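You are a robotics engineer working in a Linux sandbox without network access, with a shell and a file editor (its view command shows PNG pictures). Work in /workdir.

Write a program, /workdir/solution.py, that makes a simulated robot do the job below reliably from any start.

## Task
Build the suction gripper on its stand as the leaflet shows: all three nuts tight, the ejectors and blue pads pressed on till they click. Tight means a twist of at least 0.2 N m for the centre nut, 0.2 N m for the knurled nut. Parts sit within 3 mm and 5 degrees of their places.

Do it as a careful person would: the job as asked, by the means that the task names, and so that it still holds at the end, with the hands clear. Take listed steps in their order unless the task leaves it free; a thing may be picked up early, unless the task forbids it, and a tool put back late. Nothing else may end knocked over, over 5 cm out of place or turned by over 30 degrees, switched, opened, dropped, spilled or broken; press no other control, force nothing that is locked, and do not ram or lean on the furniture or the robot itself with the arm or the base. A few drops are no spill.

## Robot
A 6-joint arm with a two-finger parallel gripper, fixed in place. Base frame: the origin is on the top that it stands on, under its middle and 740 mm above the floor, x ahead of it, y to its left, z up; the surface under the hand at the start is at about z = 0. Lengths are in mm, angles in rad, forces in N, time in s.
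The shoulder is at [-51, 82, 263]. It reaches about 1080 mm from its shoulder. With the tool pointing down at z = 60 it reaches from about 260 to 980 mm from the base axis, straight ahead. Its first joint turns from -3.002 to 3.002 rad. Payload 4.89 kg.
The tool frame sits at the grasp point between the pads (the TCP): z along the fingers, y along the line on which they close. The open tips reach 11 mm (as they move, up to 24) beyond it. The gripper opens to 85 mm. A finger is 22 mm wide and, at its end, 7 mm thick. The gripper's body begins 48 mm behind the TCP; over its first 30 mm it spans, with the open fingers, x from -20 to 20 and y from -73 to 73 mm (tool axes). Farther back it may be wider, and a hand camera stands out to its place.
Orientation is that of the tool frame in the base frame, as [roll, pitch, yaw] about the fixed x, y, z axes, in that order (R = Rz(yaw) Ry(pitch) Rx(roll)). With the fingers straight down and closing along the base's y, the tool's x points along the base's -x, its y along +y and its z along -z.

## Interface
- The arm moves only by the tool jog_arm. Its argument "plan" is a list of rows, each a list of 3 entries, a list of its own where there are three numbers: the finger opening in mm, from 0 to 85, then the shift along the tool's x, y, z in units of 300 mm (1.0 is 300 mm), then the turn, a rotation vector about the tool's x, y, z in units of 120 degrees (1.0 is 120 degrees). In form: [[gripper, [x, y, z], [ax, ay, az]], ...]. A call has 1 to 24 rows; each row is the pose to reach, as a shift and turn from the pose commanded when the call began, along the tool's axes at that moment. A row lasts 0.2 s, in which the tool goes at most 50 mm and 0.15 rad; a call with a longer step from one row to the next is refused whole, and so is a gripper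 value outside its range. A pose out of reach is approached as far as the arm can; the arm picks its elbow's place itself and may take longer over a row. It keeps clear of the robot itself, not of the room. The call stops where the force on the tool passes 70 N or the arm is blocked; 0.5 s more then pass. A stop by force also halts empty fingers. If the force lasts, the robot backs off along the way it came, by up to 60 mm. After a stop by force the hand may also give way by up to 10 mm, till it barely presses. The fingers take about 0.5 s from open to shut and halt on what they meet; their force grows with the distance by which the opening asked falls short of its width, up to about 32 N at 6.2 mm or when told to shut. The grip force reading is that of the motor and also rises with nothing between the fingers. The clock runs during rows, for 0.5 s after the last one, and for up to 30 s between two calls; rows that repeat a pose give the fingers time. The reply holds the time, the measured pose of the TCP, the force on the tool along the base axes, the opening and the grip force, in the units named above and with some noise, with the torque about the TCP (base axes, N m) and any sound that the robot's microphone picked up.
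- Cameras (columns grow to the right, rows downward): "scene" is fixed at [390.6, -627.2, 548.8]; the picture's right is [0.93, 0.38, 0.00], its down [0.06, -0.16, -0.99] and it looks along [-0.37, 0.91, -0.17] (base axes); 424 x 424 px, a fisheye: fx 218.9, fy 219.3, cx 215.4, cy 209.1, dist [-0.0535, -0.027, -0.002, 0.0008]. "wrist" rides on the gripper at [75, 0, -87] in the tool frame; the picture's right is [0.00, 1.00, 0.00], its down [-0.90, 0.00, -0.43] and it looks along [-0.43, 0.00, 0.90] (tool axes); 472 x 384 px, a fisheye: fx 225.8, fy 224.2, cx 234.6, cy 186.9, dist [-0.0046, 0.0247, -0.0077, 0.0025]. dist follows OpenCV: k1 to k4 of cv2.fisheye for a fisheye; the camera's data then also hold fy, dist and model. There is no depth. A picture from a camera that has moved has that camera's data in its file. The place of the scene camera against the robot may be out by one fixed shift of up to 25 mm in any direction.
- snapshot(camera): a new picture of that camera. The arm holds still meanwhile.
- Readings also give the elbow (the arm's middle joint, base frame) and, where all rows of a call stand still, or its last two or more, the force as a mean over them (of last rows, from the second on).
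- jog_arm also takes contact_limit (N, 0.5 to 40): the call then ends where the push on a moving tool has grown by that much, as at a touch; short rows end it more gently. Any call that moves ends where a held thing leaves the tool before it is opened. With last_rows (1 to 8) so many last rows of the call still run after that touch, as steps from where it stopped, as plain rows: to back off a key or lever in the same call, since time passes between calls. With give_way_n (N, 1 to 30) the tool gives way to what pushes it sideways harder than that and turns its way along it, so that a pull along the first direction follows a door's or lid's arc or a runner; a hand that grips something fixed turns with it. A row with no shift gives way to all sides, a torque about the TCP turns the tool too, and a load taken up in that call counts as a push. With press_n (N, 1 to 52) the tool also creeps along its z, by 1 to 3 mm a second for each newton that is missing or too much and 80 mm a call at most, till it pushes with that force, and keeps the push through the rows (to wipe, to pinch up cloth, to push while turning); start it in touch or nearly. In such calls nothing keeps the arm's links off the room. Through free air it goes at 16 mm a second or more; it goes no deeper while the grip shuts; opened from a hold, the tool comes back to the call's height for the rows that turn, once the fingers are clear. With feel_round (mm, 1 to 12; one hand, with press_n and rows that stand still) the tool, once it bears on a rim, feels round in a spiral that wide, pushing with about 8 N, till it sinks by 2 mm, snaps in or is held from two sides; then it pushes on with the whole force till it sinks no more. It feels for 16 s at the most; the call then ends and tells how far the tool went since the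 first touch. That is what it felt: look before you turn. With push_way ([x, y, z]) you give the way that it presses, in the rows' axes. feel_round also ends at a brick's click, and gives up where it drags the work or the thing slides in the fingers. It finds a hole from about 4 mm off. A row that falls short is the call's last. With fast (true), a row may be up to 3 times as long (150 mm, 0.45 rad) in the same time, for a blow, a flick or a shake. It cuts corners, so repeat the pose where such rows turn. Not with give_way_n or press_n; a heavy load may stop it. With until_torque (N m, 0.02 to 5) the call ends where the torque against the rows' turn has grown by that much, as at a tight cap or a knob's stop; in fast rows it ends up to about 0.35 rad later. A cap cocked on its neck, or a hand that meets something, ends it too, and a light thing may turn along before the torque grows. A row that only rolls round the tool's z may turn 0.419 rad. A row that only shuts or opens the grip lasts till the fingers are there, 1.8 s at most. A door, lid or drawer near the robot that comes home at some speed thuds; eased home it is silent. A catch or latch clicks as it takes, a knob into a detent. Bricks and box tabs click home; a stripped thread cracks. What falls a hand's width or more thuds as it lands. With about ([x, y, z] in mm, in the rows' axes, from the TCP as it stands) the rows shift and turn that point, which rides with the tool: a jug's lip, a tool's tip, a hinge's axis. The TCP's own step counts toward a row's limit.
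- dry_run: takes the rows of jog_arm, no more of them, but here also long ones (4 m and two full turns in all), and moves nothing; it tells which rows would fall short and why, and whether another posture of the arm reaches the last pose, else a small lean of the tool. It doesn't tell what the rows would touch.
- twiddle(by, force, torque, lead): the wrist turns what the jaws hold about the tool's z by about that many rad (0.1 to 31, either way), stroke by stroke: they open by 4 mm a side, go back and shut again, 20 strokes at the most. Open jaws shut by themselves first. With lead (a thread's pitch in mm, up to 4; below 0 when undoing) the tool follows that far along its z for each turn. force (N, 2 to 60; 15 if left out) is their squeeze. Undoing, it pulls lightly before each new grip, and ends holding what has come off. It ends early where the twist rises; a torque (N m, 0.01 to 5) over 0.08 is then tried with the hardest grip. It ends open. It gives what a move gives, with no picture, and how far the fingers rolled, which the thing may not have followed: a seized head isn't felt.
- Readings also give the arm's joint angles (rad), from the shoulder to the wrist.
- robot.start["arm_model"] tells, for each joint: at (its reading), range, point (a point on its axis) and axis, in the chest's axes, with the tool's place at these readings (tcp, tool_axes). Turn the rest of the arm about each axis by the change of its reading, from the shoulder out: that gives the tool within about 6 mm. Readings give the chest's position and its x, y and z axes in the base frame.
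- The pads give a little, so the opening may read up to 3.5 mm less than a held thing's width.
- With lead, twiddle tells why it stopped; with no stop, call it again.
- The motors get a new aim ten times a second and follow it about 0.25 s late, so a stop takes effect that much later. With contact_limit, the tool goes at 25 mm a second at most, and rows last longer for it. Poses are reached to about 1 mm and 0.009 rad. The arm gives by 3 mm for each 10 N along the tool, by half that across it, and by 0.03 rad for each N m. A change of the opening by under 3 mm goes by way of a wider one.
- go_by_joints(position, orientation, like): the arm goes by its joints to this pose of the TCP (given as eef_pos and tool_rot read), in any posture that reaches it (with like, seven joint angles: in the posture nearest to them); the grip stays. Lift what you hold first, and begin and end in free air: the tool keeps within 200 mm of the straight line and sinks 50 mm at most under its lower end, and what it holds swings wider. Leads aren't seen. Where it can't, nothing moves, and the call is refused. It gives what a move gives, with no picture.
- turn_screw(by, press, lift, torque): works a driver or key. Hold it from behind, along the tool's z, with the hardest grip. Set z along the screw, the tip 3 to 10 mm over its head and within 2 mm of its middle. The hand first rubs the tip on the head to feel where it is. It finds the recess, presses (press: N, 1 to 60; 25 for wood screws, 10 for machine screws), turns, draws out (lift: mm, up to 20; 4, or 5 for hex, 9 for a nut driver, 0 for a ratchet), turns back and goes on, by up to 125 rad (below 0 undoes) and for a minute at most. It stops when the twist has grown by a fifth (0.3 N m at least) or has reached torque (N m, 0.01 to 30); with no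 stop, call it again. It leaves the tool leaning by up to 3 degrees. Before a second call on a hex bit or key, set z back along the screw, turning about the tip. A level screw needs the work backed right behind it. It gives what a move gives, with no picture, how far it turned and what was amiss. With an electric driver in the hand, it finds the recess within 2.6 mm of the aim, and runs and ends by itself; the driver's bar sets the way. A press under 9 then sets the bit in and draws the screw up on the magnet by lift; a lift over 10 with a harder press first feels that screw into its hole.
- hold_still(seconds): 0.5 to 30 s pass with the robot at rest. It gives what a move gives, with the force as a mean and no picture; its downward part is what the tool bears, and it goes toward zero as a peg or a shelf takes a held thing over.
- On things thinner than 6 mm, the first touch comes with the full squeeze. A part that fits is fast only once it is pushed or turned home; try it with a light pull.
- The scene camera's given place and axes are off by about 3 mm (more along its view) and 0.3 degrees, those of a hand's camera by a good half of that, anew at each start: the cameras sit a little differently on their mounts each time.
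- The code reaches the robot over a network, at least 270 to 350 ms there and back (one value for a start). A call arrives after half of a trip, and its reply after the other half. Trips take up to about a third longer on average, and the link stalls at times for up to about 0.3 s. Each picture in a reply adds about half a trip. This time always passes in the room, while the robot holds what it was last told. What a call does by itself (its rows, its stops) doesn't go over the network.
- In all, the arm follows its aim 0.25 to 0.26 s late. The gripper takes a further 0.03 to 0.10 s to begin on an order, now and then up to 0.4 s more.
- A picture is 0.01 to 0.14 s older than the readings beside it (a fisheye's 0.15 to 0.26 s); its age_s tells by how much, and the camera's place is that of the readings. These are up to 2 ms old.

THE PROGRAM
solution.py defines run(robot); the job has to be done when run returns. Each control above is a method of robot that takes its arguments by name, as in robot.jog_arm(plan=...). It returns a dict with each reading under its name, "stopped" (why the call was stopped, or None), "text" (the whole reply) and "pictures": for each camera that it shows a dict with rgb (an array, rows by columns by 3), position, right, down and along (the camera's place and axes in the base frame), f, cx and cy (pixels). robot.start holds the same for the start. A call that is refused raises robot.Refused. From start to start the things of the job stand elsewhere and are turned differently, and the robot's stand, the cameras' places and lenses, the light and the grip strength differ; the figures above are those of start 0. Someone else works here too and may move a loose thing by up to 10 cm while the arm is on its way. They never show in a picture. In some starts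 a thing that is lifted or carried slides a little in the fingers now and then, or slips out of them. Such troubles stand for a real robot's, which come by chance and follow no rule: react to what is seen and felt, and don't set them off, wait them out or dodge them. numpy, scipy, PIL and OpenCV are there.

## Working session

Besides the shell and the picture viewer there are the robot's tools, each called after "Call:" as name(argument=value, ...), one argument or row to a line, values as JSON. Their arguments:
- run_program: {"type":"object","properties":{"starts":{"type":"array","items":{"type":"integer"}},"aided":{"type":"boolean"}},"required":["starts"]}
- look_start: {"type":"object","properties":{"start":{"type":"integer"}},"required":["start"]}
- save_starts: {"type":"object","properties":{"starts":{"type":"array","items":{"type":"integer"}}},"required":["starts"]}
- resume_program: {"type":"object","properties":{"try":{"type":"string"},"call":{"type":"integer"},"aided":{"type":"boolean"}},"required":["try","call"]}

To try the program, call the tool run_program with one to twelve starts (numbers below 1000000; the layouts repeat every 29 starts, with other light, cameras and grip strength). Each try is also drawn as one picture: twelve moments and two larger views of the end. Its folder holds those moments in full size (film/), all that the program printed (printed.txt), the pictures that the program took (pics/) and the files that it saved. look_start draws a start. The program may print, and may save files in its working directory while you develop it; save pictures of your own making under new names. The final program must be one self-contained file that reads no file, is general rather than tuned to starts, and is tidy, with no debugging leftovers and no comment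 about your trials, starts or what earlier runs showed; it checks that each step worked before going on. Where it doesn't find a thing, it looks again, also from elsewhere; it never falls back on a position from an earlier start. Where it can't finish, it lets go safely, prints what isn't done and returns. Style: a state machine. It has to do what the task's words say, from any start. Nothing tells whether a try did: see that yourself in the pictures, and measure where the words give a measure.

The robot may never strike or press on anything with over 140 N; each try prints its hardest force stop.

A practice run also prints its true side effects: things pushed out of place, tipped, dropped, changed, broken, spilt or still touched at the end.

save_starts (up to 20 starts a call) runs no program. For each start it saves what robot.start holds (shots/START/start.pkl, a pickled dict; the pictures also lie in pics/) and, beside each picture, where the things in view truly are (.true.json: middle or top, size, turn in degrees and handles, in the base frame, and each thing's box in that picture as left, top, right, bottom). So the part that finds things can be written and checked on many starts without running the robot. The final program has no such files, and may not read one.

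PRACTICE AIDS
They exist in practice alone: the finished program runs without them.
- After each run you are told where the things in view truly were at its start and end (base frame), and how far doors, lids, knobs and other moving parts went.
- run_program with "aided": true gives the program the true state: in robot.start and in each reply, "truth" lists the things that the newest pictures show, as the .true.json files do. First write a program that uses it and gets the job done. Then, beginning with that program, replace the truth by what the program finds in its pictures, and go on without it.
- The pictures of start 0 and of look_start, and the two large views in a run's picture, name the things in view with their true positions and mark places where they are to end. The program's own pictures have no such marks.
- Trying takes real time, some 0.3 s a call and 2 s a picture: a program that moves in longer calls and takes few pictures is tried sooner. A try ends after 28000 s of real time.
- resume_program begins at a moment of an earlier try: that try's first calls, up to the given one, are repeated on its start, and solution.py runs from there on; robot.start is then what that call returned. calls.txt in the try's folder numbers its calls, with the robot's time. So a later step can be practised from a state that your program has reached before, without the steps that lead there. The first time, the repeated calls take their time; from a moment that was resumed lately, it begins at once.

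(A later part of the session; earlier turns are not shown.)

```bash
        """What may hide a thing of this kind there."""
        return blockers(t for t in self.things(without) if t in self.built
                        or apart(t.T, T) < t.shape.solid.radius + kind.shape.solid.radius + 70)

    def missing(self, kind):
        return kind.count - sum(t.kind is kind for t in self.things())

    def floor(self, point):
        """The height of the mat or of a fixture's plate under this point."""
        plates = [(t.shape.solid.half[0], at(inverse(t.T), point)) for t in self.fixtures]
        return max([0.0] + [2 * half[2] for half, local in plates if (np.abs(local[:2]) < half[:2]).all()])

    def identify(self, kind, seed, views, without=()):
        """The pose in which a thing of this kind best fits the views near the seed, and how well."""
        others = self.around(seed, kind, without)
        distance = np.linalg.norm(views[0].eye - seed[:3, 3])
        reach = np.clip(0.3 * max(kind.half), 4, 9) * views[0].focal[0] / distance
        reaches = (1.3 * reach + 1, 0.7 * reach + 1, 2.5, 1.5)
        seed = level((*seed[:2, 3], self.floor(seed[:3, 3]) if max(kind.half) < 30 else 0), yaw_of(seed))
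        best = (seed, 0.0)
        for guesses, handicap in ((kind.usual, 0.0), (kind.odd, 0.05)):
            for guess in guesses:
                if best[1] < 0.9:
                    T, score = fit(kind.shape, seed @ guess, views, others, kind.spread, reaches)
                    best = max(best, (T, score - handicap), key=lambda pair: pair[1])
        if kind is BEAMS:
            again = [fit(BEAM, best[0] @ shift(x=s * DOWELS), views, others, kind.spread, reaches[1:]) for s in SIDES]
        elif kind.faces and not kind.leans and best[1] < 0.7:
            T, score = fit(kind.shape, best[0], views, others, (6, 6, 6, 0.1, 0.1, 0.2), reaches)
            again = [(T, score - 0.12)]
        else:
            again = []
        return max([best] + again, key=lambda pair: pair[1])

    def overlaps(self, kind, T):
        points = at(T, kind.shape.skin)
        return any(t.room(points) < -3.5 or (t.kind is kind and apart(t.T, T) < 12) for t in self.things() + self.furniture) \\
            or (kind in TRAYS and any(apart(t.T, T) < 80 for t in self.fixtures))

    def detect(self, views):
        """Adds what the views show of the things that are still missing."""
        chart = Chart(self.mat, views, blockers(self.furniture + self.built))
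        for kind in FINDING_ORDER:
            if not self.missing(kind):
                continue
            home, doubtful = self.fixtures if kind in TRAYS else self.loose, []
            for patch, seed in chart.patches(kind.paint, kind.height, kind.half, kind.count + 8):
                top = seed[:3, 3] + kind.height * UP
                taken = kind.faces and any(t.room(top[None] - 5 * UP) < 3 for t in self.loose if t.kind is not BEAMS)
                seeing = best_views(top, views, 3)
                if patch < (0.08 if kind is EJECTORS else 0.3) or taken or not seeing or not self.missing(kind):
                    continue
                T, score = self.identify(kind, seed, seeing)
                if score > 0.72 and not self.overlaps(kind, T):
                    home.append(Thing(kind.shape, T, kind, seeing))
                elif score > 0.5:
                    doubtful.append((score, Thing(kind.shape, T, kind, seeing)))
            for _, thing in sorted(doubtful, key=lambda pair: -pair[0]):
                if self.missing(kind) and not self.overlaps(kind, thing.T):
                    home.append(thing)

    def refresh(self, part, view):
        """Measures a loose part again; tells whether it is still there."""
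        kind, others = part.kind, self.around(part.T, part.kind, [part])
        play = (4, 4, 1, 0.02, 0.02, 0.15) if kind.leans else (4, 4, 0.3, 1e-4, 1e-4, 0.15)
        T, score = fit(kind.shape, part.T, [view], others, play, (6, 4, 2, 1.5))
        if score < 0.8 and not kind.leans:
            seed = level(middle_of(kind, part.T), yaw_of(part.T))
            other, better = self.identify(kind, seed, [view], [part])
            T, score = (other, better) if better > score + 0.05 else (T, score)
        if score < 0.5:
            return False
        part.views = [view] + (part.views[:3] if apart(T, part.T) < 2.5 else [])
        part.T = fit(kind.shape, T, part.views, others, kind.spread, (2, 1.5))[0] if kind.leans else T
        return True
'''
s=s.replace("red, level_, blue = np","red, green, blue = np").replace("level_","green")
open('dev/p6_find.py','w').write(s)
E
cat > dev/p4_hand.py <<'E'


# -------------------------------------------------------------------- motion

def between(A, B, step=45.0, angle=0.135):
    """Poses on the straight way from A (left out) to B."""
    way, vector = B[:3, 3] - A[:3, 3], gap(A, B)[3:]
    count = int(max(np.linalg.norm(way) / step, np.linalg.norm(vector) / angle)) + 1
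    return [pose(A[:3, 3] + way * f, A[:3, :3] @ turn(vector * f))
            for f in np.arange(1, count + 1) / count]


WOBBLE = [spin(*[angle] * 3) for angle in (0.014, -0.011, 0.008, -0.005, 0.003, -0.0015, 0)]


class Hand:
    """The robot's controls in terms of poses.  T is the measured pose of the tool
    and aim the commanded one; sure tells whether aim is known exactly."""

    def __init__(self, robot):
        self.robot = robot
        self.opening, self.snapped = 85.0, False
        self.note(robot.start, lost=True)
        self.sightings = []
        self.mount = inverse(self.T) @ given_pose(robot.start["pictures"]["wrist"])
        self.first_view = self.view(robot.start["pictures"]["wrist"])

    def note(self, reply, lost=False):
        self.reply = reply
        self.T = pose(reply["eef_pos"], Rotation.from_euler("xyz", reply["tool_rot"]).as_matrix())
        self.force = np.array(reply.get("mean force", reply["wrist_force"]), float)
        self.width = reply["width"]
        self.listen(reply)
        if lost:
            self.aim, self.sure = self.T, False
        return reply

    def listen(self, reply):
        sounds = [line for line in reply.get("text", "").splitlines() if line.startswith("heard")]
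        self.snapped |= any("snap" in sound or "click" in sound for sound in sounds)

    def rows(self, poses):
        steps = [gap(self.aim, T) for T in poses]
        return [[float(self.opening), (s[:3] / 300).tolist(), (s[3:] / (2 * PI / 3)).tolist()]
                for s in steps]

    def follow(self, poses, **options):
        """Goes through the poses; returns why it was stopped, or None."""
        while poses:
            count = 1
            while count < min(24, len(poses)) and np.linalg.norm(gap(self.aim, poses[count])[3:]) < 2.7:
                count += 1
            batch, poses = poses[:count], poses[count:]
            reply = self.robot.jog_arm(plan=self.rows(batch), **options)
            stop = reply["stopped"] or ("out of reach" if "out of reach" in reply["text"] else None)
            self.aim = batch[-1]
            self.note(reply, lost=bool(stop))
            if stop:
                return stop
        return None

    def line(self, T, step=45.0, **options):
        return self.follow(between(self.aim, T, step), **options)

    def feel(self, T, limit):
        """Goes slowly to T; tells whether it touched something on the way."""
        return self.line(T, 5.0, contact_limit=limit) is not None

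    def settle(self, T, tolerance):
        """Goes to T and shakes the joints loose till the tool stands within that tolerance sideways."""
        self.resync()
        poses = between(self.aim, T, 12.0)
        for _ in range(4):
            if self.follow(poses) or np.linalg.norm(gap(T, self.T)[:2]) < tolerance:
                return
            poses = [T @ wobble for wobble in WOBBLE]

    def resync(self):
        """Makes the commanded pose known again; the tool has to be in free air."""
        if not self.sure:
            angles = Rotation.from_matrix(self.aim[:3, :3]).as_euler("xyz")
            try:
                self.note(self.robot.go_by_joints(position=self.aim[:3, 3].tolist(), orientation=angles.tolist(),
                                                  like=self.reply["joint angles"]))
                self.sure = True
            except self.robot.Refused:
                self.aim = self.T

    def press(self, force, rows, **options):
        """Pushes along the tool, giving way sideways or feeling round."""
        options = options or {"give_way_n": 1.5}
        self.note(self.robot.jog_arm(plan=self.rows([self.aim] * rows), press_n=force, **options), lost=True)

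    def twiddle(self, by, **options):
        return self.note(self.robot.twiddle(by=by, **options), lost=True)

    def grip(self, opening):
        self.opening = float(np.clip(opening, 0, 85))
        self.follow([self.aim])

    def rest(self, seconds=0.5):
        self.note(self.robot.hold_still(seconds=seconds))

    def view(self, picture):
        """A picture's own data give the pose of its moment, apart from two fixed shifts
        against the readings: one in the tool's axes and one in the base's."""
        given = given_pose(picture)
        self.sightings.append((self.T, given))
        tools, cameras = np.array(self.sightings[:14]).transpose(1, 0, 2, 3)
        terms = np.vstack([np.hstack([T[:3, :3], np.eye(3)]) for T in tools] + [0.1 * np.eye(6)[3:]])
        shifts = np.linalg.lstsq(terms, np.r_[(cameras - tools)[:, :3, 3].ravel(), 0, 0, 0], rcond=None)[0]
        twist = Rotation.from_matrix(tools[:, :3, :3].transpose(0, 2, 1) @ cameras[:, :3, :3]).mean()
        tool = shift(*-shifts[3:]) @ given @ inverse(pose(shifts[:3], twist.as_matrix()))
        return View(picture, tool, self.mount, self.width)

    def look(self):
        reply = self.robot.snapshot(camera="wrist")
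        self.listen(reply)
        return self.view(reply["pictures"]["wrist"])
E
cat > dev/p7_grasp.py <<'E'


# -------------------------------------------------------------------- grasps

FITS = ((0.0, 6.0, 3.0), (0.5, 4.0, 1.5), (1.6, 2.5, 0.3))     # cost, gap beside the part, growth of the fingers
TRAVEL_ROOM = 11.0
REGRASP_COST = 3.0


@dataclasses.dataclass
class Grasp:
    """tool is the tool's pose in the part's frame.  A square grasp is along the part's axis."""
    tool: np.ndarray
    face: float
    width: float
    opening: float
    square: bool
    cost: float
    back: float = 0.0
    way_out: tuple = ()


def grasp_options(kind, T):
    """All grasps of a part that lies at T, as (cost, numbers), cheapest first."""
    options = []
    rolls = (0, 0.2, -0.2, 0.4, -0.4) if kind.leans else (0,)
    for face, width in kind.faces:
        up = (T @ spin(z=face) @ FLIP)[2, :3]
        if abs(up[1]) > (0.8 if kind.leans else 0.35):
            continue
        plumb = np.arctan2(-up[0], -up[2])
        leans = [0.0] + [wrap(plumb + 0.17 * i) for i in range(-7, 8) if abs(wrap(plumb + 0.17 * i)) > 0.08]
        for lean, roll, depth, offset, (cramp, space, grow) in itertools.product(
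                leans, rolls, kind.depths, kind.offsets, FITS):
            square = lean == 0 and roll == 0 and abs(offset) <= (0 if kind.joint == "screws" else 22)
            cost = (REGRASP_COST * (not square) + abs(wrap(lean - plumb)) + 0.6 * abs(lean) + 5 * abs(roll) + cramp
                    + 1.8 * (kind.depths[0] - depth) / (kind.depths[0] - kind.depths[-1])
                    + 1.5 * abs(offset) / max(max(kind.offsets), 1) + 0.3 * (width > kind.faces[0][1]))
            if abs(wrap(lean - plumb)) < 1.25:
                options.append((cost, face, width, lean, roll, depth, offset, space, grow, square))
    return sorted(options)


class Grasper:
    """Chooses how to take a part, where to put it aside and how to hold it over its seat."""

    def __init__(self, planner, bench, hand):
        self.planner, self.bench, self.hand = planner, bench, hand

    def best(self, part, things, seat=None, shunned=(), limit=np.inf):
        """The cheapest grasp that clears the things; a square one has to suit the seat as well."""
        kind, arm = part.kind, self.planner.arm
        far, best = set(), None
        for cost, face, width, lean, roll, depth, offset, space, grow, square in grasp_options(kind, part.T):
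            if cost >= (limit if best is None else best.cost):
                break
            if (face, lean, roll) in far:
                continue
            width = width * np.cos(roll) + 2 * kind.waist * abs(np.sin(roll))
            tool = spin(z=face) @ shift(offset, 0, kind.waist) @ FLIP @ spin(y=lean) @ spin(x=roll) \
                @ shift(z=depth - tip_reach(width))
            T = part.T @ tool
            q = arm.joints(T)
            if q is None or arm.joints(T @ shift(z=-45)) is None:
                far.add((face, lean, roll))
                continue
            cost += 0.06 * abs(q[5]) + sum(2.0 for S in shunned if np.linalg.norm(gap(S, T)[3:]) < 0.4 and apart(S, T) < 15)
            grasp = Grasp(tool, face, width, round(width + 2 * space), square, cost)
            if best is not None and cost >= best.cost or not self.reachable(part, grasp, grow, things):
                continue
            if square and seat is not None and self.seating(seat, grasp, inverse(tool)) is None:
                grasp.square, grasp.cost = False, cost + REGRASP_COST
            if (grasp.square or self.resting_poses(kind, grasp, inverse(tool), tilt_of(part.T))) \
                    and grasp.cost < (limit if best is None else best.cost):
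                best = grasp
        return best

    def reachable(self, part, grasp, grow, things):
        """Whether the fingers get to the part and out again with it; notes the ways in the grasp."""
        free, T = self.planner.free, part.T @ grasp.tool
        opened, closed = gripper_points(grasp.opening, grow), gripper_points(round(grasp.width), grow)
        if self.bench.table.room(at(T, closed)) < 1.0 or not free(T, opened, things + [part], 1.0) \
                or not free(T, closed, things, 1.0):
            return False
        for grasp.back in range(12, 150, 12):
            hover = T @ shift(z=-grasp.back)
            if not free(hover, opened, things + [part], 1.0):
                return False
            if grasp.back > 40 and free(hover, opened, things + [part], TRAVEL_ROOM):
                break
        eye = (hover @ self.hand.mount)[:3, 3]
        top = at(part.T, part.shape.skin[::7])
        if np.mean(np.any([t.shape.solid.hides(at(inverse(t.T), top), at(inverse(t.T), eye))
                           for t in things if t.kind and apart(t.T, part.T) < 300] or [[0]], axis=0)) > 0.5:
            return False
        load = at(inverse(grasp.tool), part.shape.skin)
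        least = np.minimum([t.room(at(T, load)) for t in things], 0.5) - 0.8
        points = np.vstack([gripper_points(round(grasp.width)), load])
        for rise, way in ((0, UP), (0, -T[:3, 2]), (8, unit(-T[:3, 2] * (1, 1, 0.2)))):
            first = shift(z=rise) @ T
            for distance in (3, 7, *range(12, 170, 12)):
                last = shift(*distance * way) @ first
                if not free(last, points, things, least):
                    break
                if distance > 20 and free(last, points, things, TRAVEL_ROOM):
                    grasp.way_out = [inverse(T) @ P for P in (first, last)[rise == 0:]]
                    return True
        return False

    def seating(self, seat, grasp, held):
        """The turn of the seat's goal at which the hand can put the held part there, or None."""
        things, options = self.bench.obstacles(self.bench.loose), []
        for i in range(seat.kind.symmetry):
            goal = seat.goal @ spin(z=2 * PI * i / seat.kind.symmetry)
            q = self.planner.arm.joints(goal @ inverse(held))
            if q is not None:
                options.append((abs(q[5]), i, goal))
        for grow, least in ((3.0, 0.5), (1.0, 0.0)):
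            points = np.vstack([gripper_points(round(grasp.width) + extra, grow) for extra in (0, 8)])
            for _, _, goal in sorted(options):
                if all(self.planner.free(shift(z=rise) @ goal @ inverse(held), points, things, least)
                       for rise in (0, 20, 45, 75)):
                    return goal
        return None

    def resting_poses(self, kind, grasp, held, tilt):
        """Poses over the origin in which the held part can be set down: upright,
        or on its side if it lay upside down."""
        poses = []
        for pitch in (0.0,) if tilt < 2.2 else (PI / 2, -PI / 2):
            T = spin(y=pitch) @ spin(z=-grasp.face)
            T = shift(z=-at(T, kind.shape.skin)[:, 2].min()) @ T
            tool = T @ inverse(held)
            if at(tool, gripper_points(round(grasp.width)))[:, 2].min() > 0.3 \
                    and (at(tool, WRIST_SPHERES[:, :3])[:, 2] - WRIST_SPHERES[:, 3]).min() > 6:
                poses.append(T)
        return poses

    def free_spot(self, part, grasp, held, ghosts, shunned):
        """A pose on the bare mat at which the held part can be left and taken up again."""
        bench, kind = self.bench, part.kind
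        things = bench.obstacles([part])
        xs, ys = (np.arange(45 - size / 2, size / 2 - 44, 20) for size in (MAT_LENGTH, MAT_DEPTH))
        spots = at(bench.mat, np.stack([*np.meshgrid(xs, ys), np.zeros((len(ys), len(xs)))], -1).reshape(-1, 3))
        radii = np.linalg.norm((spots - self.planner.arm.hub)[:, :2], axis=1)
        spots = spots[(radii > 340) & (radii < 800)]
        spots = spots[np.argsort(np.linalg.norm(spots - part.T[:3, 3], axis=1)
                                 + 0.5 * np.linalg.norm(spots - bench.fixtures[0].T[:3, 3], axis=1))]
        above = [spots + z * UP for z in (3, 75)]
        clear = np.min([t.shape.solid.distances(at(inverse(t.T), points)).min(0)
                        for t in things[1:] + ghosts for points in above], axis=0)
        opened = gripper_points(round(grasp.width) + 12, 2.0)
        for room in (34, 22, 12):
            for spot in spots[clear > room + min(kind.half)]:
                if any(np.linalg.norm(spot - S[:3, 3]) < 50 for S in shunned):
                    continue
                options = []
                for rest, i in itertools.product(self.resting_poses(kind, grasp, held, tilt_of(part.T)), range(18)):
                    T = level(spot, yaw_of(bench.mat) + i * PI / 9) @ rest
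                    q = self.planner.arm.joints(T @ inverse(held))
                    if q is not None:
                        options.append((abs(q[5] - self.hand.reply["joint angles"][6]) + 3 * abs(q[4] - PI / 2), len(options), T))
                for _, _, T in sorted(options):
                    outline, tool = at(T, kind.shape.skin), T @ inverse(held)
                    edge = np.abs(at(inverse(bench.mat), outline)[:, :2]).max(0) - (MAT_LENGTH / 2, MAT_DEPTH / 2)
                    if edge.max() > -25 or any(t.room(outline) < room for t in things[1:] + ghosts):
                        continue
                    if not all(self.planner.free(P, opened, things[1:], 4.0) for P in
                               (tool, shift(z=40) @ tool, tool @ shift(z=-30), tool @ shift(z=-60))):
                        continue
                    if tilt_of(T) > 0.1 or self.best(Thing(kind.shape, T, kind), things + ghosts, limit=1.5):
                        return T
                    break
        return None
E
cat > dev/p8_job.py <<'E'


# ------------------------------------------------------------------- the job

PITCH, TORQUE = 1.6, 0.38
SETBACKS = 14


class Setback(Exception):
    """Something didn't work as planned and has to be tried anew."""


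class Job:
    """A state machine: each state is a method that returns the next one."""

    def __init__(self, robot):
        self.hand, self.arm = Hand(robot), Kinematics(robot.start)
        self.seats, self.seat = [], None
        self.part = self.grasp = self.held = None
        self.aside, self.hints, self.shunned = False, [], []
        self.searches = self.setbacks = 0

    def run(self):
        state = self.find_bench
        while state is not None:
            try:
                state = state()
            except (Setback, self.hand.robot.Refused) as setback:
                self.say(f"{state.__name__}: {setback}")
                state = self.after_setback(state)

    def say(self, text):
        print(f"{self.hand.reply['time_s']:7.1f} s  {text}")

    def after_setback(self, state):
        counter = self.seat or self
        counter.setbacks += 1
        if state == self.finish:
            return None
        if counter.setbacks > SETBACKS:
            return self.finish
        return state if self.seat is None else self.recover

    # ---- moving and looking

    def riding(self):
        """Points that move with the tool."""
        openings = {round(self.hand.width), round(self.hand.opening)} if self.held is None else {round(self.grasp.width)}
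        points = [gripper_points(opening)[::3] for opening in openings]
        return np.vstack(points + ([] if self.held is None else [at(self.held, self.part.shape.skin[::2])]))

    def way_to(self, T):
        return self.planner.way(self.hand.aim, T, self.riding(), self.bench.obstacles())

    def travel(self, T, way=None):
        way = way or self.way_to(T)
        if way is None:
            self.rise(50)
            way = self.way_to(T)
        if way is None:
            raise Setback("there is no free way")
        stop = self.hand.follow(way)
        self.check_hold()
        if stop:
            raise Setback(stop)

    def rise(self, distance):
        """Backs out, upward or along the tool, whichever has more room."""
        start, points, things = self.hand.aim, self.riding(), self.bench.obstacles()
        inward = -unit((start[:3, 3] - self.arm.hub) * (1, 1, 0))
        best = (-np.inf, start)
        for bonus, way in ((1, -start[:3, 2]), (0, UP), (-2, unit(UP + inward)), (-2, unit(UP - inward))):
            rooms = [self.planner.rooms(shift(*f * distance * way) @ start, points, things) for f in (0.2, 0.5, 1)]
            if all(room is not None for room in rooms):
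                score = bonus + sum(min(room.min(), 4) for room in rooms)
                best = max(best, (score, shift(*distance * way) @ start), key=lambda pair: pair[0])
        self.hand.line(best[1], 12)

    def look_at(self, target, distance, azimuth, slant=0.3):
        """A view of the target from about that side and slant, or None if there is none to be had."""
        sight = self.hand.mount[:3, 3] + distance * np.array([-np.sin(0.3), 0, np.cos(0.3)])
        wanted, options = heading(azimuth) * np.sin(slant) + UP * np.cos(slant), []
        for i, lean, side in itertools.product(range(-6, 6), (0, 0.2, -0.2, 0.4, -0.4, 0.6, -0.6), (0, 0.3, -0.3)):
            T = spin(z=azimuth + i * PI / 6) @ FLIP @ spin(y=lean) @ spin(x=side)
            T = pose(target - T[:3, :3] @ sight, T[:3, :3])
            miss = np.linalg.norm(unit((T @ self.hand.mount)[:3, 3] - target) - wanted)
            options.append((3 * miss + 0.5 * abs(lean) + 0.7 * abs(side) + 0.03 * abs(i), len(options), T))
        points, things = self.riding(), self.bench.obstacles()
        for _, _, T in sorted(options):
            way = self.planner.free(T, points, things, TRAVEL_ROOM) and self.way_to(T)
            if way:
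                self.travel(T, way)
                return self.hand.look()
        return None

    def look_round(self, target, distance, azimuths, slant=0.3):
        views = [self.look_at(target, distance, azimuth, slant) for azimuth in azimuths]
        return [view for view in views if view is not None]

    def sweep(self, turn_number):
        """Views of the whole working part of the mat; each sweep looks from other places."""
        mat, step = self.bench.mat, (0, 70, -70)[turn_number % 3]
        places = [(x + step, -40 + step / 2, -PI / 2) for x in (-420, -200, 20, 240, 440)] \
            + [(x + step, -240, PI / 2) for x in (440, 240, 20, -200, -420)]
        return [view for x, y, side in places for view in
                self.look_round(at(mat, (x, y, 0)), 330, [yaw_of(mat) + side + step / 70], 0.3 + abs(step) / 300)]

    # ---- holding

    def check_hold(self):
        if self.held is not None and self.hand.width < self.grasp.width - 7:
            self.hints.insert(0, (self.hand.T @ self.held)[:3, 3] * (1, 1, 0))
            self.held = None
            raise Setback(f"the {self.part.kind.name} slipped out of the fingers")

    def measure_hold(self):
        """Measures the part in the fingers.  It is taken to have slid only where that fits clearly better."""
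        self.check_hold()
        view, shape = self.hand.look(), self.part.shape
        T = view.tool @ self.held
        pivot = pose(middle_of(self.part.kind, T), view.tool[:3, :3])
        others = blockers(t for t in self.bench.things() if apart(t.T, T) < 200)
        kept, score = fit(shape, T, [view], others, (2, 0.5, 0.05, 0.003, 0.003, 0.03), pivot=pivot)
        tries = [(0, 0)] if score > 0.75 else [(0, 0), (4, 0), (8, 0), (0, 0.15), (0, -0.15), (4, 0.3), (4, -0.3)]
        slid, better = max((fit(shape, pivot @ shift(z=z) @ spin(y=tip) @ inverse(pivot) @ T, [view], others,
                                (5, 0.5, 5, 0.1 if self.part.kind.leans else 0.003, 0.1, 0.05), (7, 4, 2, 1.5), pivot)
                            for z, tip in tries), key=lambda pair: pair[1])
        sunk = abs(gap(pivot, slid @ inverse(T) @ pivot)[2])
        if better > score + 0.07 or (better > score - 0.02 and sunk > (0.8 if self.part.kind.leans else 2.2)):
            kept, score = slid, better
        if score > 0.35:
            self.held = inverse(view.tool) @ kept
        return score

    def holds_square(self):
        """Whether the part sits in the fingers well enough to be put on."""
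        slant = np.arccos(np.clip(-self.held[2, 2], -1, 1))
        off = np.linalg.norm(middle_of(self.part.kind, self.held)[:2])
        depth = tip_reach(self.grasp.width) - middle_of(self.part.kind, self.held)[2]
        screws = self.part.kind.joint == "screws"
        return self.grasp.square and slant < (0.06 if screws else 0.12) and (off < 2.0 or not screws) \
            and depth > self.part.kind.depths[-1] - 1.5

    def let_go(self, extra=9.0):
        self.held = None
        self.hand.grip(self.grasp.width + extra)

    def ghosts(self, kind):
        """The parts that will be built before the last one of this kind is taken."""
        last = max(i for i, seat in enumerate(self.seats) if seat.kind is kind)
        return [Thing(seat.kind.shape, seat.T, seat.kind) for seat in self.seats[:last] if seat.part is None]

    # ---- states: getting to know the bench

    def find_bench(self):
        hand = self.hand
        self.planner = Planner(self.arm, hand.aim)
        views, here = [hand.first_view], self.arm.coordinates(hand.aim)
        rolls = wrap(here[5] + np.array([2.1, -2.1]) + 0.5 * self.setbacks)
        for roll in sorted(rolls, key=lambda r: abs(r - here[5])):
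            hand.follow(self.planner.leg(self.arm.coordinates(hand.aim), np.r_[here[:5], np.clip(roll, -2.9, 2.9)]))
            views.append(hand.look())
        mat, score = find_mat(views)
        if score < 800:
            raise Setback("the mat isn't in sight")
        self.bench = Bench(mat)
        self.planner = Planner(self.arm, pose(at(mat, (0, -150, 250)), FLIP[:3, :3]))
        self.grasper = Grasper(self.planner, self.bench, hand)
        self.home = level(at(mat, (0, -170, 330)), yaw_of(mat) - PI / 2) @ FLIP
        self.travel(shift(z=max(0, hand.aim[2, 3] - 330)) @ self.home)
        self.leaflet = Thing(LEAFLET, find_leaflet(mat, [hand.look()])[0])
        self.bench.furniture.append(self.leaflet)
        return self.survey

    def survey(self):
        bench, views = self.bench, self.sweep(self.setbacks)
        self.leaflet.T = find_leaflet(bench.mat, best_views(self.leaflet.T[:3, 3], views, 5) or views)[0]
        chart, tries = Chart(bench.mat, views, blockers(bench.furniture)), [(bench.mat, 0.0)]
        for _, seed in chart.patches(STANDS.paint, STANDS.height, STANDS.half, 6):
            tries += [bench.identify(STANDS, seed, [view]) for view in best_views(seed[:3, 3], views, 2)]
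        T, score = max(tries, key=lambda pair: pair[1])
        if score < 0.4:
            raise Setback("the stand isn't in sight")
        target, yaw = at(T, 40 * UP), yaw_of(T)
        close = self.look_round(target, 215, yaw + PI / 2 * np.arange(4)) \
            + self.look_round(target, 225, yaw + np.array([-2.3, -0.8]), 0.75)
        self.hand.mount, T, share = calibrate(STAND, T, close + best_views(target, views, 4), self.hand.mount)
        if share < 0.65:
            raise Setback("the camera's views of the stand don't agree")
        for view in views:
            view.remount(self.hand.mount)
        bench.fixtures.append(Thing(STAND, T, STANDS))
        self.seats = leaflet_order(bench.fixtures[0])
        bench.detect(views + close)
        bench.unknown = []
        self.say(f"found {len(bench.loose)} of {len(self.seats)} parts")
        return self.choose

    def search(self):
        """Looks for missing parts, first where they are likely to be."""
        if self.hints:
            place = self.hints.pop(0)
            side = np.arctan2(*(place - self.bench.fixtures[0].T[:3, 3])[1::-1])
            views = self.look_round(place + 10 * UP, 270, side + np.array([-0.9, 0.9]), 0.45)
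        else:
            self.searches += 1
            if self.searches > 6:
                self.say(f"the {self.seat.kind.name} is nowhere to be seen")
                return self.finish
            stand = self.bench.fixtures[0].T
            views = self.sweep(self.searches)
            for i in range(4):
                views += self.look_round(stand[:3, 3], 300, [yaw_of(stand) + 0.8 + i * PI / 2], 0.9)
        if views:
            self.bench.detect(views)
        return self.choose

    # ---- states: fetching a part

    def choose(self):
        """Picks the next seat, and the part to be moved for it."""
        bench = self.bench
        self.seat = next((seat for seat in self.seats if not seat.done), None)
        if self.seat is None:
            return self.finish
        if self.seat.part is not None:
            return self.fasten
        if not any(bench.missing(seat.kind) for seat in self.seats):
            self.hints = []
        parts = sorted((t for t in bench.loose if t.kind is self.seat.kind), key=lambda t: apart(t.T, self.seat.T))
        if self.hints or not parts:
            return self.search
        early = [t for t in bench.loose if self.would_be_covered(t)] if self.seat.kind.joint == "rests" else []
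        for part in early + parts:
            if self.plan(part, part in early):
                return self.pick
        for part in parts:
            near = sorted((t for t in bench.loose if t is not part and apart(t.T, part.T) < 230),
                          key=lambda t: t.room(at(part.T, part.shape.skin)))
            if any(self.plan(other, True) for other in near[:4]):
                return self.pick
        self.forget(parts[0])
        raise Setback(f"the {self.seat.kind.name} can't be grasped")

    def would_be_covered(self, part):
        """Whether what is built before its turn would be in the way of the hand."""
        ghosts = self.ghosts(part.kind)
        if not any(ghost.room(at(shift(z=75 - part.T[2, 3]) @ part.T, part.shape.skin), 45) < 0
                   for ghost in ghosts if ghost.kind.leans):
            return False
        things = self.bench.obstacles(self.bench.loose)
        return self.grasper.best(part, things + ghosts, limit=1.7) is None

    def plan(self, part, aside):
        grasp = self.grasper.best(part, self.bench.obstacles([part]), None if aside else self.seat, self.shunned)
        if grasp is not None:
            self.part, self.grasp, self.aside = part, grasp, aside
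        return grasp is not None

    def forget(self, part):
        self.bench.loose.remove(part)
        self.hints.insert(0, part.T[:3, 3] * (1, 1, 0))

    def pick(self):
        hand, part, name = self.hand, self.part, self.part.kind.name
        for _ in range(3):
            before, hand.opening = part.T, self.grasp.opening
            self.travel(part.T @ self.grasp.tool @ shift(z=-self.grasp.back))
            if not self.bench.refresh(part, hand.look()):
                self.forget(part)
                raise Setback(f"the {name} isn't where it was")
            if part.kind.symmetry > 2 and max(tilt_of(before), tilt_of(part.T)) < 0.3:
                part.T = part.T @ spin(z=-gap(before, part.T)[5])
            step, others = gap(before, part.T), self.bench.obstacles([part])
            if np.linalg.norm(step[:3]) < 6 and np.linalg.norm(step[3:]) < 0.15 \
                    and self.grasper.reachable(part, self.grasp, 0.0, others):
                break
            if not self.plan(part, self.aside):
                raise Setback(f"the {name} can't be grasped as it lies")
        else:
            raise Setback(f"the {name} can't be measured steadily")
        grasp = self.grasp
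        T = part.T @ grasp.tool
        hand.settle(T @ shift(z=-min(grasp.back, 40)), 1.0 if part.kind.leans else 0.7)
        if hand.feel(T, 6):
            if apart(hand.T, T) > 2.5:
                self.shunned.append(T)
                hand.line(T @ shift(z=-grasp.back), 12)
                raise Setback(f"the fingers met something beside the {name}")
            hand.line(hand.aim @ shift(z=-0.8))
        error = gap(T, hand.T)
        hand.grip(0)
        if not -4.5 < hand.width - grasp.width < 2.5:
            self.shunned.append(T)
            hand.grip(max(grasp.opening, hand.width + 5))
            hand.line(hand.aim @ shift(z=-grasp.back), 12)
            raise Setback(f"the fingers didn't close on the {name}")
        self.bench.loose.remove(part)
        self.held = shift(-error[0], 0, -error[2]) @ inverse(grasp.tool)
        if part.kind.leans:
            self.hints.append(part.T[:3, 3] * (1, 1, 0))
        start = hand.aim
        for step in grasp.way_out:
            if hand.feel(start @ step, 22):
                self.check_hold()
                raise Setback(f"the {name} is caught")
        self.measure_hold()
        return self.put_aside if self.aside or not self.holds_square() else self.put_on

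    def put_aside(self):
        """Sets the part down where the hand can take it squarely when its turn comes."""
        hand, part = self.hand, self.part
        spot = self.grasper.free_spot(part, self.grasp, self.held, self.ghosts(part.kind), self.shunned)
        if spot is None:
            spot = part.T
        self.travel(shift(z=40) @ spot @ inverse(self.held))
        self.measure_hold()
        T = spot @ inverse(self.held)
        hand.line(shift(z=25) @ T, 12)
        touched = hand.feel(shift(z=-5) @ T, 3 + 2 * part.kind.leans)
        self.check_hold()
        if touched and hand.T[2, 3] - T[2, 3] > 7 and spot is not part.T:
            self.shunned.append(spot)
            hand.line(shift(z=45) @ T, 12)
            raise Setback("something lies on the free spot")
        part.T, part.views = shift(*(hand.T - T)[:2, 3]) @ spot, []
        self.let_go(12)
        self.bench.loose.append(part)
        hand.line(hand.aim @ shift(z=-55), 15)
        if not self.bench.refresh(part, hand.look()):
            self.forget(part)
        self.say(f"put the {part.kind.name} aside")
        return self.choose

    # ---- states: putting a part on

    def put_on(self):
        hand, kind = self.hand, self.seat.kind
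        goal = self.grasper.seating(self.seat, self.grasp, self.held)
        if goal is None:
            return self.put_aside
        self.travel(shift(z=kind.entry + 24) @ goal @ inverse(self.held))
        self.measure_hold()
        if not self.holds_square():
            return self.put_aside
        hand.snapped = False
        hand.settle(shift(z=kind.entry + 4) @ goal @ inverse(self.held), 0.5)
        if not self.lower(goal):
            hand.press(1, 2)
            hand.line(shift(z=kind.entry + 24 - gap(goal, hand.T @ self.held)[2]) @ hand.aim, 8)
            self.check_hold()
            if self.seat.base in self.seats:
                self.aside = self.seat.setbacks % 3 == 2
            raise Setback(f"the {kind.name} didn't go on")
        if kind.joint == "snaps":
            for force in (18, 26, 34):
                if not hand.snapped:
                    hand.press(force, 5)
        hand.press(2, 2)
        self.seat.part = self.part
        self.part.T = goal @ spin(z=-gap(self.seat.goal, goal)[5])
        self.bench.built.append(self.part)
        if kind.joint == "screws":
            self.held = None
            hand.twiddle(2 * PI, lead=PITCH, torque=TORQUE)
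            hand.opening = hand.width
        else:
            self.let_go()
        hand.line(shift(z=55) @ hand.aim, 15)
        return self.fasten

    def lower(self, goal):
        """Works the held part down over its pins; tells whether it went on."""
        hand, kind = self.hand, self.seat.kind
        enough = {"rests": 1.3, "screws": kind.entry - 1.0, "snaps": 4.5}[kind.joint]
        force = 10 if kind.joint == "rests" else 6
        height, stalls = np.inf, 0
        while stalls < 4:
            if stalls % 2:
                hand.press(force, 2, feel_round=3)
            else:
                hand.press(force, 8 if kind.joint == "rests" else 5)
            self.check_hold()
            before, off = height, gap(goal, hand.T @ self.held)
            height = off[2]
            if np.linalg.norm(off[:2]) > 4.5 or height < -5:
                return False
            if height < enough:
                return True
            if height > before - 1.0:
                self.measure_hold()
                stalls += 1
                if gap(goal, hand.T @ self.held)[2] < enough:
                    return True
        return False

    def fasten(self):
        """Checks the part in its seat, and tightens it or presses it home till it is fast."""
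        seat, kind = self.seat, self.seat.kind
        height = self.height_in_seat()
        if height is None:
            self.bench.built.remove(seat.part)
            seat.part = None
            self.hints.insert(0, seat.goal[:3, 3] * (1, 1, 0))
            raise Setback(f"the {kind.name} isn't in its seat")
        if kind.joint == "screws":
            self.tighten(height)
            self.measure_built()
        elif kind.joint == "snaps" and not self.hand.snapped or height > 2.0:
            self.push_home(height)
        seat.done, self.shunned = True, []
        self.say(f"the {kind.name} is on")
        return self.choose

    def height_in_seat(self):
        """How high the part stands over its seat, or None if it isn't on its pins."""
        seat, kind = self.seat, self.seat.kind
        others, pivot = self.bench.around(seat.goal, kind, [seat.part]), seat.goal
        play = (0.4, 0.4, 6, 0.003, 0.003, 0.02)
        for attempt in range(3):
            view = self.hand.look() if attempt == 0 else \
                self.look_at(at(seat.goal, 15 * UP), 200, yaw_of(seat.goal) + (attempt - 1.5) * PI, 0.6)
            if view is not None:
                T, score = max((fit(kind.shape, seat.goal @ shift(z=z), [view], others, play, (4, 2, 1.5), pivot)
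                                for z in np.arange(0, min(kind.entry, 20) + 1, 4)), key=lambda pair: pair[1])
                off = gap(seat.goal, T)
                if score > 0.45 and np.linalg.norm(off[:2]) < 2.5:
                    return off[2]
        return None

    def over_seat(self, width, tips):
        """The tool's pose with the tips at that height over the seat, turned as near to the present one as it can be."""
        seat = self.seat
        poses = [seat.goal @ spin(z=i * PI / 6) @ shift(z=tips + tip_reach(width)) @ FLIP for i in range(12)]
        points, things = gripper_points(round(width) + 10, 2.0), self.bench.obstacles([seat.part])
        poses = [T for T in poses if self.planner.free(shift(z=3) @ T, points, things, 1.0)]
        if not poses:
            raise Setback(f"there is no room over the {seat.kind.name}")
        return min(poses, key=lambda T: np.linalg.norm(gap(self.hand.aim, T)[3:]))

    def tighten(self, height):
        hand, kind = self.hand, self.seat.kind
        width = kind.faces[0][1]
        for _ in range(6):
            T = self.over_seat(width, max(height, 0) + 3.5)
            hand.opening = width + 10
            self.travel(shift(z=40) @ T)
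            hand.settle(shift(z=20) @ T, 0.6)
            if hand.feel(T, 6):
                hand.line(shift(z=55) @ T, 15)
                raise Setback(f"the fingers met something beside the {kind.name}")
            reply = hand.twiddle(31, lead=PITCH, torque=TORQUE)
            hand.opening = hand.width
            hand.line(shift(z=55) @ hand.aim, 15)
            height = self.height_in_seat()
            if height is None:
                raise Setback(f"the {kind.name} came off")
            if "torque asked for" in (reply["stopped"] or "") and height < 1.5:
                return
        raise Setback(f"the {kind.name} doesn't come tight")

    def push_home(self, height):
        """Presses on the part with the shut fingers."""
        hand, kind = self.hand, self.seat.kind
        top = kind.shape.skin[:, 2].max()
        T = self.over_seat(0, top + max(height, 0) + 3)
        hand.opening = 0.0
        self.travel(shift(z=25) @ T)
        hand.settle(T, 0.8)
        for force in (12, 24, 36):
            hand.press(force, 5)
        hand.press(2, 2)
        hand.line(shift(z=45) @ hand.aim, 15)
        hand.grip(60)
        height = self.height_in_seat()
        if height is None or height > 1.5:
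            raise Setback(f"the {kind.name} doesn't go home")

    def measure_built(self):
        """Measures the part that the last nut has fixed: its holes leave it a little play."""
        seat = min((s for s in self.seats if s.kind.leans and s.done),
                   key=lambda s: np.linalg.norm(middle_of(s.kind, s.T) - self.seat.goal[:3, 3]))
        part, (half_x, half_y) = seat.part, seat.kind.half
        views = []
        for s in SIDES:
            end = at(part.T, (0.6 * s * half_x * (half_x > half_y), 0.5 * s * half_y * (half_y > half_x), 15))
            views += self.look_round(end, 175, [yaw_of(part.T) + s * PI / 2 * (half_y > half_x) + (s < 0) * PI * (half_x > half_y)])
        T, score = fit(part.shape, part.T, views, self.bench.around(part.T, part.kind, [part]), (1, 1, 0.3, 0.003, 0.003, 0.02))
        if score > 0.5:
            part.T = T

    # ---- states: trouble and the end

    def recover(self):
        """Gets the hand clear, and goes on with the part in it if there is one."""
        points, things = self.riding(), self.bench.obstacles()
        if not self.planner.free(self.hand.aim, points, things, TRAVEL_ROOM) or not self.hand.sure:
            self.rise(35)
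        self.check_hold()
        if self.held is None:
            return self.choose
        self.measure_hold()
        return self.put_aside if self.aside or not self.holds_square() else self.put_on

    def finish(self):
        left = [seat.kind.name for seat in self.seats if not seat.done]
        print("the gripper is built" if self.seats and not left else "not done: " + (", ".join(left) or "everything"))
        if self.held is not None:
            self.put_aside()
        if self.seats:
            self.travel(self.home)
        return None


def run(robot):
    Job(robot).run()
E
sed -i 's/def _leg/def leg/; s/self\._leg(/self.leg(/' dev/p3_world.py
cat > dev/dbg.py <<'E'


# ======== development only
import pickle, time as _time
STD=('time_s','eef_pos','tool_rot','wrist_force','mean force','moment','width','grip_force','joint angles','elbow','joints allow a turn about the tool\'s z of','chest position','chest axes')
def run(robot):
    np.set_printoptions(precision=2,suppress=True,linewidth=200)
    J=Job(robot); H=J.hand; out=open('log.txt','w'); views=[]
    def log(*a): print(f"{H.reply['time_s']:7.1f}",*a,file=out,flush=True)
    def G(g): return np.r_[g[:3],np.degrees(g[3:])]
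    def wrap_(obj,name,after,before=None):
        f=getattr(obj,name)
        def g(*a,**k):
            b=before(*a,**k) if before else None
            r=f(*a,**k); after(r,b,*a,**k); return r
        g.__name__=name; setattr(obj,name,g)
    def extra(r): return [l[:110] for l in r['text'].splitlines() if l.split(':')[0] not in STD]
    def noted(r,b,reply,**k):
        e=[l for l in extra(reply) if 'changed by as much' not in l]
        if e: log('    reply',e)
    wrap_(H,'note',noted)
    wrap_(H,'look',lambda v,b:(views.append((H.reply['time_s'],v.rgb,v.tool,v.opening,v.focal,v.centre,v.dist,J.held,[(t.kind.name,t.T) for t in J.bench.things()] if hasattr(J,'bench') else [])),log('    look',len(views)-1)))
    wrap_(J,'say',lambda r,b,t:log('SAY',t))
    wrap_(J,'plan',lambda r,b,part,aside:log('plan',part.kind.name,part.T[:3,3],'tilt',round(np.degrees(tilt_of(part.T))),'aside',aside,r and ('cost %.1f sq %d open %d back %d worldlean %d'%(J.grasp.cost,J.grasp.square,J.grasp.opening,J.grasp.back,np.degrees(PI-tilt_of(part.T@J.grasp.tool))),'tip',at(J.grasp.tool,(0,0,tip_reach(J.grasp.width)))),'cpu %.1f'%(_time.process_time()-b)),lambda *a:_time.process_time())
    wrap_(J,'measure_hold',lambda r,b:log('  hold q %.2f'%r,'change',G(gap(inverse(b),inverse(J.held))),'mid',middle_of(J.part.kind,J.held),'w',H.width),lambda:J.held)
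    def pressed(r,b,force,rows,**k):
        s=J.seat
        if J.held is not None:
            g=G(gap(s.goal,H.T@J.held)); g[5]=wrap(g[5],360/s.kind.symmetry); T=H.T@J.held
            log('  press',force,k,'off',g[:3],'tilt %.1f yaw %.1f'%(np.degrees(tilt_of(T)),wrap(np.degrees(yaw_of(T)-yaw_of(s.goal)),360/s.kind.symmetry)),'F',s.goal[:3,:3].T@H.force)
        else: log('  press',force,'tool',at(inverse(s.goal),H.T[:3,3]),H.force)
    wrap_(H,'press',pressed)
    wrap_(H,'settle',lambda r,b,T,tol:log('  settle',G(gap(T,H.T)),'%.1f s'%(H.reply['time_s']-b)),lambda *a:H.reply['time_s'])
    wrap_(H,'feel',lambda r,b,T,l:log('  feel touched' if r else '  feel',gap(T,H.T)[:3]))
    wrap_(H,'grip',lambda r,b,o:log('  grip',round(o,1),H.width,H.force) if o==0 else None)
    wrap_(H,'twiddle',lambda r,b,by,**k:log('  twiddle',round(by,1),'tool',at(inverse(J.seat.goal),H.T[:3,3]),'w',H.width))
    wrap_(J,'height_in_seat',lambda r,b:log('  height',r))
    wrap_(J,'measure_built',lambda r,b:log('  built',[(s.kind.name,G(gap(s.goal,s.T))) for s in J.seats if s.kind.leans and s.done]))
    def surveyed(r,b):
        log('mount',H.mount[:3,3],'stand',J.bench.fixtures[0].T[:3,3],np.degrees(yaw_of(J.bench.fixtures[0].T)),[t.kind.name for t in J.bench.fixtures])
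        wrap_(J.bench,'refresh',lambda r,b,part,v:log('  refresh',r,G(gap(b,part.T))),lambda part,v:part.T)
        wrap_(J.bench,'detect',lambda r,b,v:log('  detect',len(v),[(t.kind.name,t.T[:3,3],round(np.degrees(tilt_of(t.T)))) for t in J.bench.loose if t not in b]),lambda v:list(J.bench.loose))
    wrap_(J,'survey',surveyed)
    try: J.run()
    finally:
        log('cpu',_time.process_time())
        pickle.dump(dict(views=views,mount=H.mount,mat=J.bench.mat,leaflet=J.leaflet.T,start={k:v for k,v in robot.start.items() if k!='pictures'}),open('views.pkl','wb'))
E
cat > tmp/plan.py <<'E'
exec(open('/workdir/tmp/lib.py').read())
import time,types
def world(r):
    d=survey(r); V=d['views'][3:]; b=Bench(d['M']); L=find_leaflet(b.mat,best_views(d['L'][:3,3],V,5))[0]; b.furniture.append(Thing(LEAFLET,L))
    C=Chart(b.mat,V,blockers(b.furniture))
    S,q=max((b.identify(STANDS,seed,[v]) for sc,seed in C.patches('plain',12,STANDS.half,6) for v in best_views(seed[:3,3],V,2)),key=lambda p:p[1])
    m,S,qq=calibrate(STAND,S,best_views(S[:3,3]+50*UP,V,8),NOM)
    for v in V: v.remount(m)
    b.fixtures.append(Thing(STAND,S,STANDS)); b.detect(V)
    NAME={'ejector':'vacuum ejector','pad':'suction pad'}; bad=[]
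    for t in b.loose:
        c=at(t.T,(0,0,t.shape.skin[:,2].max()/2)); tr=min([x for x in d['truth'] if x['name']==NAME.get(t.kind.name,t.kind.name)],key=lambda x:np.linalg.norm(c-x['centre']))
        if np.linalg.norm(c-tr['centre'])>4 or abs(np.degrees(tilt_of(t.T))-tr['tilt'])>8: bad.append((t.kind.name,c-tr['centre'],round(np.degrees(tilt_of(t.T))),tr['tilt']))
    print(r,'q %.2f %.2f'%(q,qq),'leaf',gap(d['L'],L)[:2].round(),'missing',[k.name for k in FINDING_ORDER if b.missing(k)],'bad',bad,[at(inverse(b.mat),t.T[:3,3])[:2].round().tolist() for t in b.fixtures[1:]],flush=True)
    return r,dict(M=b.mat,L=L,things=[(t.kind.name,t.T) for t in b.things()],start={k:v for k,v in d['start'].items() if k!='pictures'},truth=d['truth'])
if __name__=='__main__':
    import multiprocessing as mp
    with mp.Pool(2) as p: pickle.dump(dict(p.map(world,RUNS)),open('/workdir/tmp/worlds.pkl','wb'))
E
export OMP_NUM_THREADS=1 OPENBLAS_NUM_THREADS=1; time python3 tmp/plan.py 2>&1 | cut -c1-260
```

```text
010_start0 q 0.96 0.90 leaf [-0.  1.] missing [] bad [] [[-318.0, -82.0], [316.0, -87.0], [3.0, -271.0]]
011_start5 q 0.85 0.90 leaf [-1.  2.] missing [] bad [] [[-316.0, -76.0], [319.0, -83.0], [4.0, -266.0]]
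010_start6 q 1.00 0.91 leaf [-1.  2.] missing ['plate rack'] bad [('knurled nut', array([205.4 , 210.74,  -1.52]), 1, 0)] [[307.0, -82.0], [-8.0, -268.0]]
011_start1 q 1.00 0.95 leaf [-0.  0.] missing ['centre nut'] bad [] [[-314.0, -79.0], [321.0, -84.0], [5.0, -268.0]]
011_start7 q 0.84 0.88 leaf [-1.  1.] missing [] bad [] [[-325.0, -78.0], [310.0, -84.0], [-5.0, -268.0]]
011_start2 q 0.79 0.89 leaf [-8.  1.] missing [] bad [] [[-322.0, -84.0], [313.0, -79.0], [1.0, -267.0]]
011_start8 q 0.94 0.87 leaf [58.  0.] missing [] bad [] [[-326.0, -77.0], [309.0, -82.0], [-6.0, -266.0]]
011_start4 q 0.98 0.91 leaf [-0. -0.] missing [] bad [] [[-327.0, -85.0], [308.0, -89.0], [-8.0, -274.0]]
011_start9 q 0.98 0.93 leaf [-0.  2.] missing [] bad [] [[-316.0, -81.0], [319.0, -86.0], [4.0, -271.0]]
011_start14 q 0.95 0.86 leaf [0. 2.] missing [] bad [] [[-317.0, -78.0], [319.0, -82.0], [3.0, -267.0]]
011_start10 q 1.00 0.95 leaf [-0.  0.] missing [] bad [] [[-316.0, -76.0], [319.0, -76.0], [6.0, -263.0]]
011_start15 q 0.94 0.89 leaf [-64.  -0.] missing [] bad [] [[-321.0, -78.0], [314.0, -82.0], [-1.0, -267.0]]
010_start11 q 0.86 0.88 leaf [-76.   1.] missing [] bad [] [[-317.0, -81.0], [317.0, -84.0], [3.0, -269.0]]
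012_start16 q 1.00 0.94 leaf [-2.  2.] missing ['plate rack'] bad [] [[311.0, -86.0], [-3.0, -273.0]]
011_start12 q 1.00 0.93 leaf [-3.  1.] missing [] bad [] [[-331.0, -76.0], [304.0, -89.0], [-13.0, -269.0]]
012_start17 q 0.82 0.85 leaf [9. 1.] missing [] bad [('knurled nut', array([ 90.48, 226.99,   3.91]), 0, 0)] [[-321.0, -85.0], [314.0, -89.0], [-0.0, -275.0]]
012_start18 q 0.98 0.93 leaf [55. -0.] missing [] bad [] [[-315.0, -77.0], [320.0, -82.0], [5.0, -267.0]]
012_start22 q 0.92 0.92 leaf [-0.  1.] missing ['knurled nut'] bad [] [[-312.0, -76.0], [323.0, -81.0], [9.0, -266.0]]
012_start19 q 0.88 0.89 leaf [0. 2.] missing [] bad [('knurled nut', array([ 0.71, -0.8 ,  7.46]), 14, 0)] [[-315.0, -76.0], [320.0, -75.0], [7.0, -262.0]]
012_start23 q 0.84 0.92 leaf [-76.   1.] missing [] bad [] [[-324.0, -81.0], [311.0, -83.0], [-3.0, -269.0]]
012_start20 q 0.84 0.84 leaf [2. 4.] missing ['plate rack', 'knurled nut'] bad [] [[308.0, -80.0], [-5.0, -267.0]]
012_start24 q 0.91 0.88 leaf [-79.   1.] missing [] bad [] [[-323.0, -77.0], [312.0, -86.0], [-4.0, -269.0]]
012_start21 q 0.93 0.89 leaf [100.   1.] missing [] bad [] [[-323.0, -84.0], [312.0, -85.0], [-1.0, -272.0]]
012_start25 q 0.95 0.86 leaf [96.  1.] missing ['plate rack'] bad [('knurled nut', array([0.66, 0.03, 6.77]), 10, 0)] [[311.0, -88.0], [-4.0, -272.0]]
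012_start26 q 1.00 0.93 leaf [32.  1.] missing [] bad [('pad', array([-2.07, -0.26, -7.56]), 0, 0)] [[-320.0, -83.0], [315.0, -88.0], [1.0, -273.0]]
012_start27 q 0.98 0.92 leaf [32. -1.] missing [] bad [] [[-309.0, -76.0], [325.0, -89.0], [9.0, -269.0]]
010_start28 q 0.97 0.90 leaf [ 8. -1.] missing [] bad [] [[-327.0, -82.0], [308.0, -88.0], [-7.0, -272.0]]
011_start32 q 0.81 0.85 leaf [-2.  3.] missing [] bad [] [[-315.0, -71.0], [320.0, -77.0], [6.0, -261.0]]
real	6m14.200s
user	10m17.579s
sys	0m20.831s
```

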